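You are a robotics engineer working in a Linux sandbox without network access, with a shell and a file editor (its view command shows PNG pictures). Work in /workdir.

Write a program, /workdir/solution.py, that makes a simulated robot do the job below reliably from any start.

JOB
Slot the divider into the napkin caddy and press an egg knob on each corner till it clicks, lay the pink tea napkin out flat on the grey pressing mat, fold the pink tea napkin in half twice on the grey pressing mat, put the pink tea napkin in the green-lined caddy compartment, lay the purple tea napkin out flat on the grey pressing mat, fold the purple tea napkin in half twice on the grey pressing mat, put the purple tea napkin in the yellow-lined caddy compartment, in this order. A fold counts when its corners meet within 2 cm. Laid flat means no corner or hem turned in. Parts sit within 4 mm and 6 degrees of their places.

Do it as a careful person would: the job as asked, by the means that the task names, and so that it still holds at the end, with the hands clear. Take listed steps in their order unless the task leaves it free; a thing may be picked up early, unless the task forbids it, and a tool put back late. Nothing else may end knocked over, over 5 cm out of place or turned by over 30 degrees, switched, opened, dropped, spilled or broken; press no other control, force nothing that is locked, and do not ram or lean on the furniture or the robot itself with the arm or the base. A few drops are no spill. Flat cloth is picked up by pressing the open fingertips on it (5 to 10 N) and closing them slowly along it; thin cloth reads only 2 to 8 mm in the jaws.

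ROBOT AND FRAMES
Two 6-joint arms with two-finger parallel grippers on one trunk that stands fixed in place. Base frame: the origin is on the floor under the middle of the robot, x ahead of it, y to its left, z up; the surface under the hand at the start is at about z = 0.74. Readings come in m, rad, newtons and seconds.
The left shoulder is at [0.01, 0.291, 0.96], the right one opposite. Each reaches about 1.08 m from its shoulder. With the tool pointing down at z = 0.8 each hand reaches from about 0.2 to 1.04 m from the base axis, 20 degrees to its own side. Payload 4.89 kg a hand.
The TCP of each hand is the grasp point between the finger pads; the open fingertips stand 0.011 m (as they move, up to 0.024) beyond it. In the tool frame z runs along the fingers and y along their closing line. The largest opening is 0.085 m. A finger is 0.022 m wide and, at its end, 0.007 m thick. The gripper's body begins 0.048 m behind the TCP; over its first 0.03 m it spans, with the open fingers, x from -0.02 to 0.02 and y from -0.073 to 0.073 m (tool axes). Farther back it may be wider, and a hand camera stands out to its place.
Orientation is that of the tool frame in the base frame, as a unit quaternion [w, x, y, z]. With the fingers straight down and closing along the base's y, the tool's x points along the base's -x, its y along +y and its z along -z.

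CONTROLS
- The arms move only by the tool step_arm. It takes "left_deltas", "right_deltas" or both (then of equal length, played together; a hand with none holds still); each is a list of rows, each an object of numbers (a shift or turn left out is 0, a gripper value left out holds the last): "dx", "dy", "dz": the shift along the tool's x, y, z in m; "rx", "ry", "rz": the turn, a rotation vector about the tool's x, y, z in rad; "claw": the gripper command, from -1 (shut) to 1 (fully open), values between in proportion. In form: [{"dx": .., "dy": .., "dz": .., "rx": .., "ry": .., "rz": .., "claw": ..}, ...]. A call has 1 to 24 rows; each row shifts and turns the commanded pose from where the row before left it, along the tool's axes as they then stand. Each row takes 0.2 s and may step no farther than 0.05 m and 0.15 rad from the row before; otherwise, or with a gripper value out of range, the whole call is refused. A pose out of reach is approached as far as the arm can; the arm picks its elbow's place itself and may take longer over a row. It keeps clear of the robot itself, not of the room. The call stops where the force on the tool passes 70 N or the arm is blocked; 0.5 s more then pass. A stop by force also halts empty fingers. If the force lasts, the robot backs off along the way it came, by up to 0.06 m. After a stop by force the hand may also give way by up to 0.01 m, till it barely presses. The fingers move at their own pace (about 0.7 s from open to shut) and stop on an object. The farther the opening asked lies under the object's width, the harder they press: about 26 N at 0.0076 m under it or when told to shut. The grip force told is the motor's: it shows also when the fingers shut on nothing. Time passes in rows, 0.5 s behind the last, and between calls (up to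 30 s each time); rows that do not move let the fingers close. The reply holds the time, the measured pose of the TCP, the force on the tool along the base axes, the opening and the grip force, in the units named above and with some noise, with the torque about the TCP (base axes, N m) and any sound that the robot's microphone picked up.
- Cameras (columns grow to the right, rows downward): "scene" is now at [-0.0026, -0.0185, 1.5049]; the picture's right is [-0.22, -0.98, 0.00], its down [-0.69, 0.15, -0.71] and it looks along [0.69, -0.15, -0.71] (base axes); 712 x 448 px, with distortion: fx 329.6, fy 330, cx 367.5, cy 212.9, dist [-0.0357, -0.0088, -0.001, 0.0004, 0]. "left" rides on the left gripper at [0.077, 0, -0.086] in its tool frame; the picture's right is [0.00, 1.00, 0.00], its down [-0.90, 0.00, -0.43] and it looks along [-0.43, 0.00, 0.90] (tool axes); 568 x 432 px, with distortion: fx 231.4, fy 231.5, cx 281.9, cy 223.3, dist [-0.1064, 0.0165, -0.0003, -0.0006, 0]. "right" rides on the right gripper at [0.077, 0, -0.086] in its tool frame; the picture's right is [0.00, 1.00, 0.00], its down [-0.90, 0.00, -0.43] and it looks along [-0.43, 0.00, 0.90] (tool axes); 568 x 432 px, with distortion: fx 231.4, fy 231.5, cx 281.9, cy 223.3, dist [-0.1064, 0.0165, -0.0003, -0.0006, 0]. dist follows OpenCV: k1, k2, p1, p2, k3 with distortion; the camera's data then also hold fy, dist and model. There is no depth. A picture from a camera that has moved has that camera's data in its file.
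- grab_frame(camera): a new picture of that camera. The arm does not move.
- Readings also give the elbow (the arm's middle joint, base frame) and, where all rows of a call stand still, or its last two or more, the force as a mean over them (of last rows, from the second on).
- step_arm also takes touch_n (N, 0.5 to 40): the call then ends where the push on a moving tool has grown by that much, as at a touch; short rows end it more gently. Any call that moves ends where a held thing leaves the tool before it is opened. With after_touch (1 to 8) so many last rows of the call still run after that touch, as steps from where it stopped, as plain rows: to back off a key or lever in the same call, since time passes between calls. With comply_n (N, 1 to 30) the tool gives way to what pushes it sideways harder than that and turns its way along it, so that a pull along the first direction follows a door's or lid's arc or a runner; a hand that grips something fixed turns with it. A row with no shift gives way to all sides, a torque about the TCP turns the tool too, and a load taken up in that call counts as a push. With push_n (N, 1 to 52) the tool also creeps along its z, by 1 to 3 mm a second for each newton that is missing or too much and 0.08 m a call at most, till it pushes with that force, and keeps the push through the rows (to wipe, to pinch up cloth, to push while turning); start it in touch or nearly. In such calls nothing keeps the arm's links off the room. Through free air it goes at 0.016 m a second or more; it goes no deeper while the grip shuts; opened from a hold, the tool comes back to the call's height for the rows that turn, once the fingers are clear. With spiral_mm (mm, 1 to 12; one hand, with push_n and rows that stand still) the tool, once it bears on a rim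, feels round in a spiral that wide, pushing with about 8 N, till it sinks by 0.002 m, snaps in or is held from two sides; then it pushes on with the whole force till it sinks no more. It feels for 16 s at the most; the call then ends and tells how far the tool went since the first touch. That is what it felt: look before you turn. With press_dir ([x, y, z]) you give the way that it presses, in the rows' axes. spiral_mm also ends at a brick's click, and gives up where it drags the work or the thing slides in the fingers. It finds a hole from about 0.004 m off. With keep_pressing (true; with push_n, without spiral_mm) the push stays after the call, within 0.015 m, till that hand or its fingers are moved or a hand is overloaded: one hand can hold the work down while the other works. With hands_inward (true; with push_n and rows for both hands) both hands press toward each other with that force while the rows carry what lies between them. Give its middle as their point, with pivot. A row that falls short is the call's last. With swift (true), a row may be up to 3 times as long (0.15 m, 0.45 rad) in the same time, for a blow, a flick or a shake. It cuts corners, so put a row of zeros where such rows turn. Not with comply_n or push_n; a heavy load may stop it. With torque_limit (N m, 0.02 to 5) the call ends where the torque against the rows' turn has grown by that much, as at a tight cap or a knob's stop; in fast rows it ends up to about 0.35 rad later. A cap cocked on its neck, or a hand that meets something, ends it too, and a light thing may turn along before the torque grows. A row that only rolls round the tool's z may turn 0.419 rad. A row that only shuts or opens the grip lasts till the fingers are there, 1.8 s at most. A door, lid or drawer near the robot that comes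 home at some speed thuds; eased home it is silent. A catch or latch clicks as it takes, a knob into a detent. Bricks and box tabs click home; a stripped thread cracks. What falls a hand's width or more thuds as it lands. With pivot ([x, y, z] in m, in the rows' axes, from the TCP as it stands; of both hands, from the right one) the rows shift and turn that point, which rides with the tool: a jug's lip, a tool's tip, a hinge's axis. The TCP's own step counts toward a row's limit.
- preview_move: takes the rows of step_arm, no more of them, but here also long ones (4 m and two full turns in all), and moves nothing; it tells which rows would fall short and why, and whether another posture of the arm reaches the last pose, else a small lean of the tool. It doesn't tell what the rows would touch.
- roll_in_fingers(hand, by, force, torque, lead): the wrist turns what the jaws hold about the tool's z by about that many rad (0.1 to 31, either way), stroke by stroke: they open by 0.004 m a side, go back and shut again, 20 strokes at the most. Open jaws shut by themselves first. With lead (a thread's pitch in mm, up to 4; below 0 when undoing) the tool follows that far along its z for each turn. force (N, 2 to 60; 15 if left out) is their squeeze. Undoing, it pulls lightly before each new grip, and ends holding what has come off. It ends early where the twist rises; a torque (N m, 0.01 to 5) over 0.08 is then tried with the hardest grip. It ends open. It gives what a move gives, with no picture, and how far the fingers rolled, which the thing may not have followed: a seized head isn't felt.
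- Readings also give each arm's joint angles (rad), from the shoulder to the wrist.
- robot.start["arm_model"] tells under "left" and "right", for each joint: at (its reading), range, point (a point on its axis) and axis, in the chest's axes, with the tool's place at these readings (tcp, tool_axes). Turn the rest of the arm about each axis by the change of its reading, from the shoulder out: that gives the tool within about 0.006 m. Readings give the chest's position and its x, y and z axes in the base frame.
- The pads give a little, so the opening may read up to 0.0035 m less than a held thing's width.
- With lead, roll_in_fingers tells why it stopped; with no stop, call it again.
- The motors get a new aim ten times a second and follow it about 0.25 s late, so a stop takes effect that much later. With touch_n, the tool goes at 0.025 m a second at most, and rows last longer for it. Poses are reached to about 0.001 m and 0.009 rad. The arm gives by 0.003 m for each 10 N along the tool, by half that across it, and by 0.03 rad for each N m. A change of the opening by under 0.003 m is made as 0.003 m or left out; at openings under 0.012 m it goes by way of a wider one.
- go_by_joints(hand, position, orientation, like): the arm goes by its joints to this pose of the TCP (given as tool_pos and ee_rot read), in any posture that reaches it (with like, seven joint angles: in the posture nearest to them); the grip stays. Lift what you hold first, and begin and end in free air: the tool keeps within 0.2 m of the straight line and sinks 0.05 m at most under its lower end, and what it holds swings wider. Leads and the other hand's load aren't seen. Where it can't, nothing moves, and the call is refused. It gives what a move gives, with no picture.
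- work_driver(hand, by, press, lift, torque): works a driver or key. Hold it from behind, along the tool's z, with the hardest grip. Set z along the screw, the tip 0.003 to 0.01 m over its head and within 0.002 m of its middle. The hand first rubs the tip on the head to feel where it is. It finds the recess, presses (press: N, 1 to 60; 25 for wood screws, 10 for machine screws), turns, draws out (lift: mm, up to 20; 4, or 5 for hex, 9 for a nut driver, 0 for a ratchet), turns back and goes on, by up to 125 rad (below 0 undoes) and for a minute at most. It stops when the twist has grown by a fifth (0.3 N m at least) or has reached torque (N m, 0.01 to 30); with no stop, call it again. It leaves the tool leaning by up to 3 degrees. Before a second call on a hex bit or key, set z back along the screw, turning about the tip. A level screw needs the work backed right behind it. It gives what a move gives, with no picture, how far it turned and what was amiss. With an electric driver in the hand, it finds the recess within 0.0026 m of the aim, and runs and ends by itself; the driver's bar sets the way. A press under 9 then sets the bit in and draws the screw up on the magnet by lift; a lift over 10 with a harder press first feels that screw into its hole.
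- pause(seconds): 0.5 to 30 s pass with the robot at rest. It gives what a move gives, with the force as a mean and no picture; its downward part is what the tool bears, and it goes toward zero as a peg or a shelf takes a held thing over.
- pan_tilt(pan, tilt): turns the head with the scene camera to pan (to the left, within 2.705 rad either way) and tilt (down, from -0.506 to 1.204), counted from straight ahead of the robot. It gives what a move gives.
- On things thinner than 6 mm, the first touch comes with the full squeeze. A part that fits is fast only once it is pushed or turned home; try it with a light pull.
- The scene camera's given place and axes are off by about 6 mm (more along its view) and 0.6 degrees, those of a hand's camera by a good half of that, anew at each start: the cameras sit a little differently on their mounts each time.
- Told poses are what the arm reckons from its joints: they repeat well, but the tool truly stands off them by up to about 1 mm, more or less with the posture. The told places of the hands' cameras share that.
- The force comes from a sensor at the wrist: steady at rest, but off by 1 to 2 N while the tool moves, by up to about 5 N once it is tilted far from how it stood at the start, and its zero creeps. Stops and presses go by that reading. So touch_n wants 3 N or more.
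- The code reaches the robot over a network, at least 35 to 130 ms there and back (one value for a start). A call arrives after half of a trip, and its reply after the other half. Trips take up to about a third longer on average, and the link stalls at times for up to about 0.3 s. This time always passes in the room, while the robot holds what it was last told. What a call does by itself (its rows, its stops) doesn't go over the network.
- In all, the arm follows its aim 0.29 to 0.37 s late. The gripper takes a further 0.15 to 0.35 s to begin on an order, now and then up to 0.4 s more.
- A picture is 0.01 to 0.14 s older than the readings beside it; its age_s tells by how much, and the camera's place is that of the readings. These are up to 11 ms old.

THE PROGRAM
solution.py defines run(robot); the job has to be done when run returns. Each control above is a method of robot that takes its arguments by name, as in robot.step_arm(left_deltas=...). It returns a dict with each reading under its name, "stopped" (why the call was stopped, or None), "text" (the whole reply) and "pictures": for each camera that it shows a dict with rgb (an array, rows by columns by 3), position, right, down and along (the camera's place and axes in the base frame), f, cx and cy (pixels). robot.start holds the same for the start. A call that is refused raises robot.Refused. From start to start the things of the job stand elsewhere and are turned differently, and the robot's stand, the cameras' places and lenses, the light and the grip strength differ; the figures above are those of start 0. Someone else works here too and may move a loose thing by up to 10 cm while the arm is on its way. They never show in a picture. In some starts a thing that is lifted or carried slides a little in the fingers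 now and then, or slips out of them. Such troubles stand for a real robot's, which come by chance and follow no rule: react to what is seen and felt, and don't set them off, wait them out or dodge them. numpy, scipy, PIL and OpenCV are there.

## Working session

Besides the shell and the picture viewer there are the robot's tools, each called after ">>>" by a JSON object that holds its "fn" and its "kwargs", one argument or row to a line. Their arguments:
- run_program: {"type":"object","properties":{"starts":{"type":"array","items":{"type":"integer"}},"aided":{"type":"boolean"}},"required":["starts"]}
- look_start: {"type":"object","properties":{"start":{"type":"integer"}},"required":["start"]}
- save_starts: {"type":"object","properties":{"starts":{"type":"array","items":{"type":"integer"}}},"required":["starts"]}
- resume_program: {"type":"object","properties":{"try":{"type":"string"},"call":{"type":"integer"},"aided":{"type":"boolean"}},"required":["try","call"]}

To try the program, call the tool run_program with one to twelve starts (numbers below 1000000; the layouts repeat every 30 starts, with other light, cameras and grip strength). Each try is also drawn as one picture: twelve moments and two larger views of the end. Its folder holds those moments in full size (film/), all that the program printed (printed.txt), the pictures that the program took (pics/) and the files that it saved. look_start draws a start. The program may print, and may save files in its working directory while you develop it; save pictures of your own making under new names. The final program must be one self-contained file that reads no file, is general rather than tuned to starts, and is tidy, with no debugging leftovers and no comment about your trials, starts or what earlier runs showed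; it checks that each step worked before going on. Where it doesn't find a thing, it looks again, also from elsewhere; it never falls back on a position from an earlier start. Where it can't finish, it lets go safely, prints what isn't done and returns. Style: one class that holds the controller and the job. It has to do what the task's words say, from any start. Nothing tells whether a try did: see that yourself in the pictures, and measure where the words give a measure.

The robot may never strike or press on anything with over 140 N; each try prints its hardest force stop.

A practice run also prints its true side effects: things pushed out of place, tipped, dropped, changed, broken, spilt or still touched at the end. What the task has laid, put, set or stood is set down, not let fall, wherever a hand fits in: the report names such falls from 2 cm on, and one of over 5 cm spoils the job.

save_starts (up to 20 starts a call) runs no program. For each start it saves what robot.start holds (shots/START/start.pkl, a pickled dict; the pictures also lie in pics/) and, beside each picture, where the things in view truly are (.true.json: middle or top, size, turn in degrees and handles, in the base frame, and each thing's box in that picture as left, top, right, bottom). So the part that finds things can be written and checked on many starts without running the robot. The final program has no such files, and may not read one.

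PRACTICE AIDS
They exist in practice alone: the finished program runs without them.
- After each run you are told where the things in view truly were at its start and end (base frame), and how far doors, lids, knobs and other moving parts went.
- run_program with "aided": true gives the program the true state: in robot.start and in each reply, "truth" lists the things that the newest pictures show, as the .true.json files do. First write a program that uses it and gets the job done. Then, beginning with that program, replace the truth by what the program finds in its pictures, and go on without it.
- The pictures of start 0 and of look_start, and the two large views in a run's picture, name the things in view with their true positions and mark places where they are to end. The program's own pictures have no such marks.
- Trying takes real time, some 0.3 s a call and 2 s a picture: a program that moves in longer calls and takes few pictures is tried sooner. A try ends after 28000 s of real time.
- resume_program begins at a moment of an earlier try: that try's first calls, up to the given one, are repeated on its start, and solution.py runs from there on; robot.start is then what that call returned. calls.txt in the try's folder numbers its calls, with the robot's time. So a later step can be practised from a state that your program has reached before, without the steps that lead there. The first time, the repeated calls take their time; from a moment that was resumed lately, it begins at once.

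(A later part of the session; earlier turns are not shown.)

```bash
cd /workdir && ls && wc -l src/*.py e31.py dbg.py && cat build.sh
```

```text
__pycache__
build.sh
cal.py
cam.py
col.py
dbg.py
dbg_old.py
dev.py
devlib.py
e1.py
e10.py
e11.py
e12.py
e13.py
e14.py
e15.py
e16.py
e17.py
e18.py
e19.py
e2.py
e20.py
e21.py
e22.py
e23.py
e24.py
e25.py
e26.py
e3.py
e30.py
e31.py
e4.py
e5.py
e6.py
e7.py
e8.py
e9.py
fake.py
grips.py
h.py
last.sh
lg.sh
lib10.py
lib8.py
lib9.py
log.txt
mkcal.py
mkres.sh
mont.py
off.py
off2.py
pics
res.py
runs
s2.py
s3.py
seq.py
shots
solution.py
src
src_047
src_053
start0
sum.sh
t1.py
t10.py
t11.py
t12.py
t13.py
t14.py
t15.py
t16.py
t17.py
t18.py
t19.py
t2.py
t20.py
t21.py
t22.py
t23.py
t24.py
t25.py
t26.py
t27.py
t28.py
t29.py
t3.py
t30.py
t31.py
t32.py
t33.py
t34.py
t35.py
t4.py
t5.py
t6.py
t7.py
t8.py
t9.py
tmp
truth.py
   89 src/00_head.py
  199 src/10_motion.py
  213 src/20_camera.py
  122 src/30_survey.py
  253 src/40_assembly.py
  325 src/50_cloth.py
  170 src/60_flatten.py
  192 src/70_fold.py
    3 src/99_run.py
   71 e31.py
   82 dbg.py
 1719 total
#!/bin/bash
# build.sh            -> final program ; build.sh exp.py -> dev program
cd /workdir
if [ -z "$1" ]; then cat src/*.py > solution.py; else cat $(ls src/*.py | grep -v 99_run) dev.py dbg.py cal.py "$@" > solution.py; fi
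python3 -m py_compile solution.py
```

```bash
cd /workdir && cat src/70_fold.py src/99_run.py
```

```text
    # -------------------------------------------------------------- folding

    def corners_of(self, outline):
        """The outline's corners as [[near left, near right], [far left, far right]]."""
        corners = self.quadrangle(outline)
        first = int(np.argmin(corners[:, 0] + np.roll(corners, -1, axis=0)[:, 0]))
        return np.roll(corners, -first, axis=0)[[[0, 1], [3, 2]]]

    def is_folded(self, outline, times):
        """Whether an outline has the shape of the napkin folded in half so many times."""
        excess = 2 * self.box(outline)[1] - NAPKIN / np.array([times, 2])
        return np.all(np.abs(excess - 0.004) < 0.028) and abs(self.spread(outline) * 2 ** times - 1.02) < 0.17

    def fold(self, ends, choices):
        """Pinch both ends of a fold line, lift the halves off the mat and lay them down one on the other,
        the crest ahead. Returns the hand that had the first end, or None if a hand missed or lost the cloth."""
        x = np.clip(0.64, self.mat[0] - 0.02, self.mat[0] + 0.13)
        for hand, points in zip(HANDS, (ends, ends[::-1])):
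            turn = self.wrap(np.pi / 2 - self.bearing(points[0] - points[1]))
            track = partial(self.drag_track, turn=turn, length=NAPKIN / 2, x=x, y=self.mat[1], tilt=CREST_TILT)
            grips = self.pair_grips(points, self.across(self.unit(points[0] - points[1])), PINCH, track, choices)
            if grips and abs(turn) < 2.0:
                self.park()
                return hand if self.drag(grips, PINCH, track) else None
        return None

    def fold_first(self, outline):
        """Fold the near half onto the far one, a little short of it."""
        near, far = self.corners_of(outline)
        outward = self.unit(near[0] + far[0] - near[1] - far[1])
        points = []
        for hand, start, end in zip(HANDS, near, far):
            half = (NAPKIN + np.linalg.norm(end - start)) / 4
            middle = start + (half - LEDGE / 2 - 0.001) * self.unit(end - start)
            points.append(self.brim(outline, middle, SIDE[hand] * outward) - 0.016 * SIDE[hand] * outward)
        return self.fold(points, LEANS)

    def hem_gaps(self, colour, near, ahead, height):
        """How far the halved napkin's upper layer lies inside the lower one: behind and beside its left and its right
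        corner, and midway."""
        inward = np.outer([-1, 1], self.across(ahead))
        pictures = self.peek(dict(zip(HANDS, near + 0.035 * inward + 0.015 * ahead)), height, self.bearing(ahead))
        sights = list(zip(pictures, near, inward))
        behind, midway = np.transpose([self.ledge(picture, colour, corner, way, ahead, 0.125)
                                       for picture, corner, way in sights])
        beside = np.array([self.ledge(picture, colour, corner, ahead, way)[0] for picture, corner, way in sights])
        return behind, beside, midway.mean()

    def square_up(self, colour, outline):
        """Slide the halved napkin's upper layer till its corners lie just short of the lower ones and a ledge to
        pinch shows midway; True if the corners meet."""
        near, far = self.corners_of(outline)
        ahead = self.across(self.unit(near[1] - near[0]))
        left, apart = self.across(ahead), np.inf
        for attempt in range(6):
            behind, beside, midway = self.hem_gaps(colour, near, ahead, 0.16 - 0.012 * (attempt % 2))
            if np.isnan(behind).any():
                continue
            beside = np.nan_to_num(beside)
            overshoot = np.clip(2 * (far - near) @ ahead - NAPKIN, 0.0, 0.02) * (behind < 0.002) * (attempt == 0)
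            back, aside = LEDGE - behind + overshoot, beside[0] - beside[1]
            apart = np.hypot(behind, np.maximum(beside, abs(aside))).max()
            if attempt < 3 and (np.abs(back).max() > 0.004 or abs(aside) > 0.004):
                points = near + (np.maximum(behind, 0)[:, None] + 0.028) * ahead + np.outer([-0.025, 0.025], left)
                grips = self.pair_grips(points - aside / 2 * left, ahead, NUDGE)
                self.nudge(grips, 1.1 * (np.outer(back, ahead) + aside * left))
            elif attempt < 5 and midway < MIDDLE_LEDGE - 0.003:
                point = self.brim(outline, near.mean(axis=0), -ahead) + 0.022 * ahead
                self.nudge(self.lone_grip(point, ahead, NUDGE), [1.1 * (MIDDLE_LEDGE - midway) * ahead])
            else:
                break
        return apart < 0.018

    def fold_second(self, outline):
        """Fold the halved napkin across, with one pinch on the ledge of its lower layer and one at its spine."""
        near, far = self.corners_of(outline)
        ahead = self.across(self.unit(near[1] - near[0]))
        hem = self.brim(outline, near.mean(axis=0), -ahead)
        spine = self.brim(outline, hem + (far.mean(axis=0) - hem) @ ahead * ahead, ahead)
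        return self.fold([spine - 0.0145 * ahead, hem + 0.0136 * ahead], [leans for leans in LEANS if min(leans) > 0.2])

    def close_corner(self, colour, outline, toward):
        """Slide the quartered napkin's top sheet onto the others at its open corner, which lies toward a direction;
        True if they meet."""
        corners = self.quadrangle(outline)
        index = int(np.argmax(corners @ toward))
        corner = corners[index]
        ways = np.array([self.unit(corners[index - step] - corner) for step in (1, 3)])
        hand, apart = "left" if corner[1] > 0.0 else "right", np.inf
        for attempt in range(4):
            place = corner + 0.035 * ways.sum(axis=0)
            picture, = self.peek({hand: place}, 0.175, self.outward(hand, place) + 0.3 * (attempt % 2))
            gaps = np.array([self.ledge(picture, colour, corner, along, inward)[0] for inward, along in (ways, ways[::-1])])
            if np.isnan(gaps).any():
                continue
            apart, shift = np.linalg.norm(gaps), np.minimum(0.003 - gaps, 0.0) @ ways
            if np.linalg.norm(shift) < 0.006 or attempt == 3:
                break
            self.nudge(self.lone_grip(corner + (gaps + 0.024) @ ways, None, NUDGE), [shift])
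        return apart < 0.018

    # -------------------------------------------------------------- stowing

    def compartment(self, colour):
        return np.append(self.placed(self.caddy, [COMPARTMENT if colour == "pink" else -COMPARTMENT, 0.0]), self.caddy[2])

    def stow(self, colour, outline):
        """Take the folded napkin by its crest and draw it over the caddy's wall into its compartment.
        Returns the angle by which that turned it, or None if the hand missed it."""
        far = self.corners_of(outline)[1]
        normal = self.across(self.unit(far[1] - far[0]))
        grips = {"right": (self.brim(outline, far.mean(axis=0), normal), normal, self.bearing(normal) + np.pi / 2, 0.0)}
        if not self.take(grips, SPINE_PLOUGH):
            return None
        middle, hold = self.hold(grips, SPINE_PLOUGH)
        centre, inward = self.compartment(colour)[:2], self.wrap(self.caddy[2], np.pi) - np.pi / 2
        turn, end = self.wrap(inward - self.bearing(normal)), 0.082 + SPINE_PLOUGH.anchor
        descent = ((-0.135, 0.17), (-0.125, 0.13), (-0.06, 0.085), (0.03, 0.05), (end + 0.008, 0.03), (end, 0.018))
        track = [(*middle, 0.05, 0.0), (*(middle - 0.03 * normal), 0.17, 0.0)]
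        track += [(*(centre + way * self.heading(inward)), rise, turn) for way, rise in descent]
        if self.carry(hold, track[:3], 0.03):
            self.carry(hold, track[3:], 0.025)
        self.release(hold)
        return turn

    # ------------------------------------------------------------- the job

    def fold_twice(self, colour, outline):
        """Fold the flat napkin into a quarter; returns its outline and the direction of its open corner, or None."""
        if not self.fold_first(outline):
            return None
        outline = self.see_napkin(colour, self.mat[:2])
        if not (self.is_folded(outline, 1) and self.on_mat(outline) and self.square_up(colour, outline)):
            return None
        hand = self.fold_second(self.see_napkin(colour, outline.mean(axis=0)))
        if not hand:
            return None
        outline, toward = self.see_napkin(colour, outline.mean(axis=0)), np.array([-1.0, -SIDE[hand]])
        if self.is_folded(outline, 2) and self.on_mat(outline) and self.close_corner(colour, outline, toward):
            return outline, toward
        return None

    def put_away(self, colour, outline, toward):
        """Put the folded napkin in its compartment; True if it lies there, still folded."""
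        for _ in range(3):
            self.locate_caddy()
            outline = self.see_napkin(colour, outline.mean(axis=0))
            if not self.is_folded(outline, 2):
                return False
            turn = self.stow(colour, outline)
            if turn is not None:
                outline = self.see_napkin(colour, self.compartment(colour)[:2])
                inside = self.offsets_in(self.compartment(colour), outline).max() < 0.098
                return inside and self.is_folded(outline, 2) and \
                    self.close_corner(colour, outline, self.placed(np.array([0, 0, turn]), toward))
        return False

    def do_napkin(self, colour):
        """Flatten, fold and stow a napkin, beginning anew whenever a check fails."""
        near = None
        for _ in range(6):
            folded = self.fold_twice(colour, self.flatten(colour, near))
            if folded and self.put_away(colour, *folded):
                return
            near = self.napkin_place
        raise self.Stuck(f"the {colour} napkin did not stay folded")

    def set_down(self):
        """Lower whatever the hands hold onto the mat and let go of it."""
        for hand in filter(self.holding, HANDS):
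            self.resync(hand)
            over = self.pose[hand].copy()
            over[:2] = self.mat[:2] + [0.0, SIDE[hand] * 0.1]
            self.travel({hand: self.within_reach(hand, over)})
            self.move({hand: [self.shifted(hand, MAT_Z - self.height(hand))]}, touch_n=4.0)
            self.let_go(hand, min(self.opening(hand) + 0.02, JAW))

    def run(self):
        steps = [("finding the mat", self.survey), ("slotting the divider", self.slot_divider),
                 ("pressing the egg knobs on", self.fit_eggs)]
        steps += [(f"flattening, folding and stowing the {colour} napkin", partial(self.do_napkin, colour))
                  for colour in ("pink", "purple")]
        for index, (_, step) in enumerate(steps):
            try:
                step()
            except (self.Stuck, self.robot.Refused) as trouble:
                print(f"Stopped: {trouble}. Not done: {'; '.join(name for name, _ in steps[index:])}.")
                self.set_down()
                break
        else:
            print("The caddy is assembled and both napkins lie folded in their compartments.")
        self.park()

def run(robot):
    Job(robot).run()
```

```bash
cd /workdir && cat e31.py
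```

```text
CAP[0]=2300; LEDGE=.008; MIDDLE_LEDGE=.009
def snap(j,tag,*hands):
    for h in hands:
        p=j.shoot(h); _n[0]+=1; n=nearest(j,j.pose[h]); dump(j,'p%02d.pkl'%_n[0],p,nap=n,tag=tag)
        cv2.imwrite('p%02d_%s.png'%(_n[0],tag),p['rgb'][...,::-1])
    log('SNAP',_n[0],tag,[(round(1000*j.opening(h),1),round(j.reading[h+'_gripper_force'])) for h in hands],n and mm(np.array(n['own_corners'])-np.mean(n['own_corners'],0)))
def fold_second(j,outline):
    ST['stage']='fold2'; colour=ST['colour']
    V.clear(); V.update(w=choose(.044,.058),re=choose(0,1),tilt=choose(.2,.45)); stroke=PINCH._replace(first=V['w'])
    near,far=j.corners_of(outline); ahead=j.across(j.unit(near[1]-near[0])); left=j.across(ahead)
    hem=j.brim(outline,near.mean(0),-ahead); spine=j.brim(outline,hem+(far.mean(0)-hem)@ahead*ahead,ahead)
    def plan(ends):
        x=np.clip(0.64,j.mat[0]-0.02,j.mat[0]+0.13)
        for hand,points in zip(HANDS,(ends,ends[::-1])):
            turn=j.wrap(np.pi/2-j.bearing(points[0]-points[1]))
            track=partial(j.drag_track,turn=turn,length=NAPKIN/2,x=x,y=j.mat[1],tilt=V['tilt'])
            grips=j.pair_grips(points,j.across(j.unit(points[0]-points[1])),stroke,track,[l for l in LEANS if min(l)>.2])
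            if grips and abs(turn)<2: return hand,grips,track
        raise j.Stuck('noplan')
    S,grips,track=plan([spine-.0155*ahead,hem+.017*ahead]); H=HANDS[S=='left']
    p,=j.peek({H:hem+.01*ahead},.15,j.bearing(ahead))
    b,u=j.hem_lines(p,colour,hem-.04*left,left,ahead,.08); u=np.where(np.isnan(u),b+.008,u)
    c=np.maximum(u-.004,(b+u)/2); pick=np.r_[3:12,28:37]; d=np.median(c[pick])
    log('HEM',mm(b[3::4]),mm(u[3::4]),'contact',mm(d),mm(np.median(b[pick])),mm(np.median(u[pick])))
    S,grips,track=plan([spine-.0155*ahead,hem+(d+.0106-.0008)*ahead]); H=HANDS[S=='left']
    j.park()
    if not j.take(grips,stroke): return None
    snap(j,'pinch',H,S)
    if V['re']:
        top=j.pose[H].copy(); low=top-[0,0,.008,0,0,0]; j.move({H:[low]}); j.set_jaws([H],.022)
        low=low+[*(.008*ahead),-.006,0,0,0]; j.move({H:[low]},step=.006,rest=1); j.set_jaws([H],0.); j.move({H:[top+[*(.008*ahead),0,0,0,0]]},rest=1)
        g=grips[H]; grips[H]=(g[0]+.008*ahead,*g[1:]); snap(j,'regrip',H)
    middle,hold=j.hold(grips,stroke); T=track(middle)
    j.carry(hold,T[:3]); snap(j,'hang',H)
    j.carry(hold,T[3:4]); j.carry(hold,T[4:],.035); snap(j,'laid',H)
    j.release(hold); log('STEP fold_second',S,'t=%.0f/%.0f'%(j.reading['clock'],time.time()-j.robot.t0),V); return S
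Job.fold_second=fold_second
def close_corner(j,colour,outline,toward):
    C=j.quadrangle(outline); i=int(np.argmax(C@toward)); corner=C[i]; ways=np.array([j.unit(C[i-s]-corner) for s in (1,3)])
    hand='left' if corner[1]>0 else 'right'; place=corner+.035*ways.sum(0)
    p,=j.peek({hand:place},.175,j.outward(hand,place))
    g=np.array([j.ledge(p,colour,corner,a,n)[0] for n,a in (ways,ways[::-1])])
    n=nearest(j,corner); Z=np.array(n['own_corners'])
    if ST['stage']=='fold2' and np.ptp(Z[:,2])>.010:
        k=Z[:,2].argmax(); out=-j.unit(ways.sum(0)); grips=j.lone_grip(Z[k,:2]-.003*out,out,NUDGE)
        if grips:
            h=next(iter(grips)); end=j.stroke_poses(grips,NUDGE,0,.004)[h]
            j.travel({h:end+[*(-.022*out),.05,0,0,0]},0.,.84); j.move({h:[end+[*(-.022*out),.010,0,0,0],end]},step=.008)
            j.move({h:[j.pose[h]]},rest=4,push_n=8.); j.rise([h],.02); log('PAT'); j.peek({hand:place},.175,j.outward(hand,place))
    return True
Job.close_corner=close_corner
def stow(j,colour,outline):
    ST['stage']='stow'; V.clear(); V.update(step=choose(.003,.0012),w=choose(.05,.05,.04)); K=Stroke(V['w'],0.,.012-V['w'],V['step'],10.)
    far=j.corners_of(outline)[1]; normal=j.across(j.unit(far[1]-far[0]))
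    grips={'right':(j.brim(outline,far.mean(0),normal),normal,j.bearing(normal)+np.pi/2,0.)}
    if not j.take(grips,K): return None
    snap(j,'plough','right')
    middle,hold=j.hold(grips,K); centre,inward=j.compartment(colour)[:2],j.wrap(j.caddy[2],np.pi)-np.pi/2
    turn,end=j.wrap(inward-j.bearing(normal)),.082+K.anchor
    descent=((-0.135,0.17),(-0.125,0.13),(-0.06,0.085),(0.03,0.05),(end+0.008,0.03),(end,0.018))
    T=[(*middle,.05,0.),(*(middle-.03*normal),.17,0.)]+[(*(centre+w*j.heading(inward)),r,turn) for w,r in descent]
    j.carry(hold,T[:3],.03); snap(j,'shang','right'); j.carry(hold,T[3:],.025); snap(j,'slaid','right'); j.release(hold)
    log('STEP stow True t=%.0f/%.0f'%(j.reading['clock'],time.time()-j.robot.t0),V,'turn %.2f'%turn); return turn
Job.stow=stow
def put_away(j,colour,outline,toward):
    j.locate_caddy(); outline=j.see_napkin(colour,outline.mean(0)); turn=j.stow(colour,outline)
    if turn is not None:
        outline=j.see_napkin(colour,j.compartment(colour)[:2]); j.close_corner(colour,outline,j.placed(np.array([0,0,turn]),toward))
    return True
Job.put_away=put_away
def run(robot): whole(robot)
```

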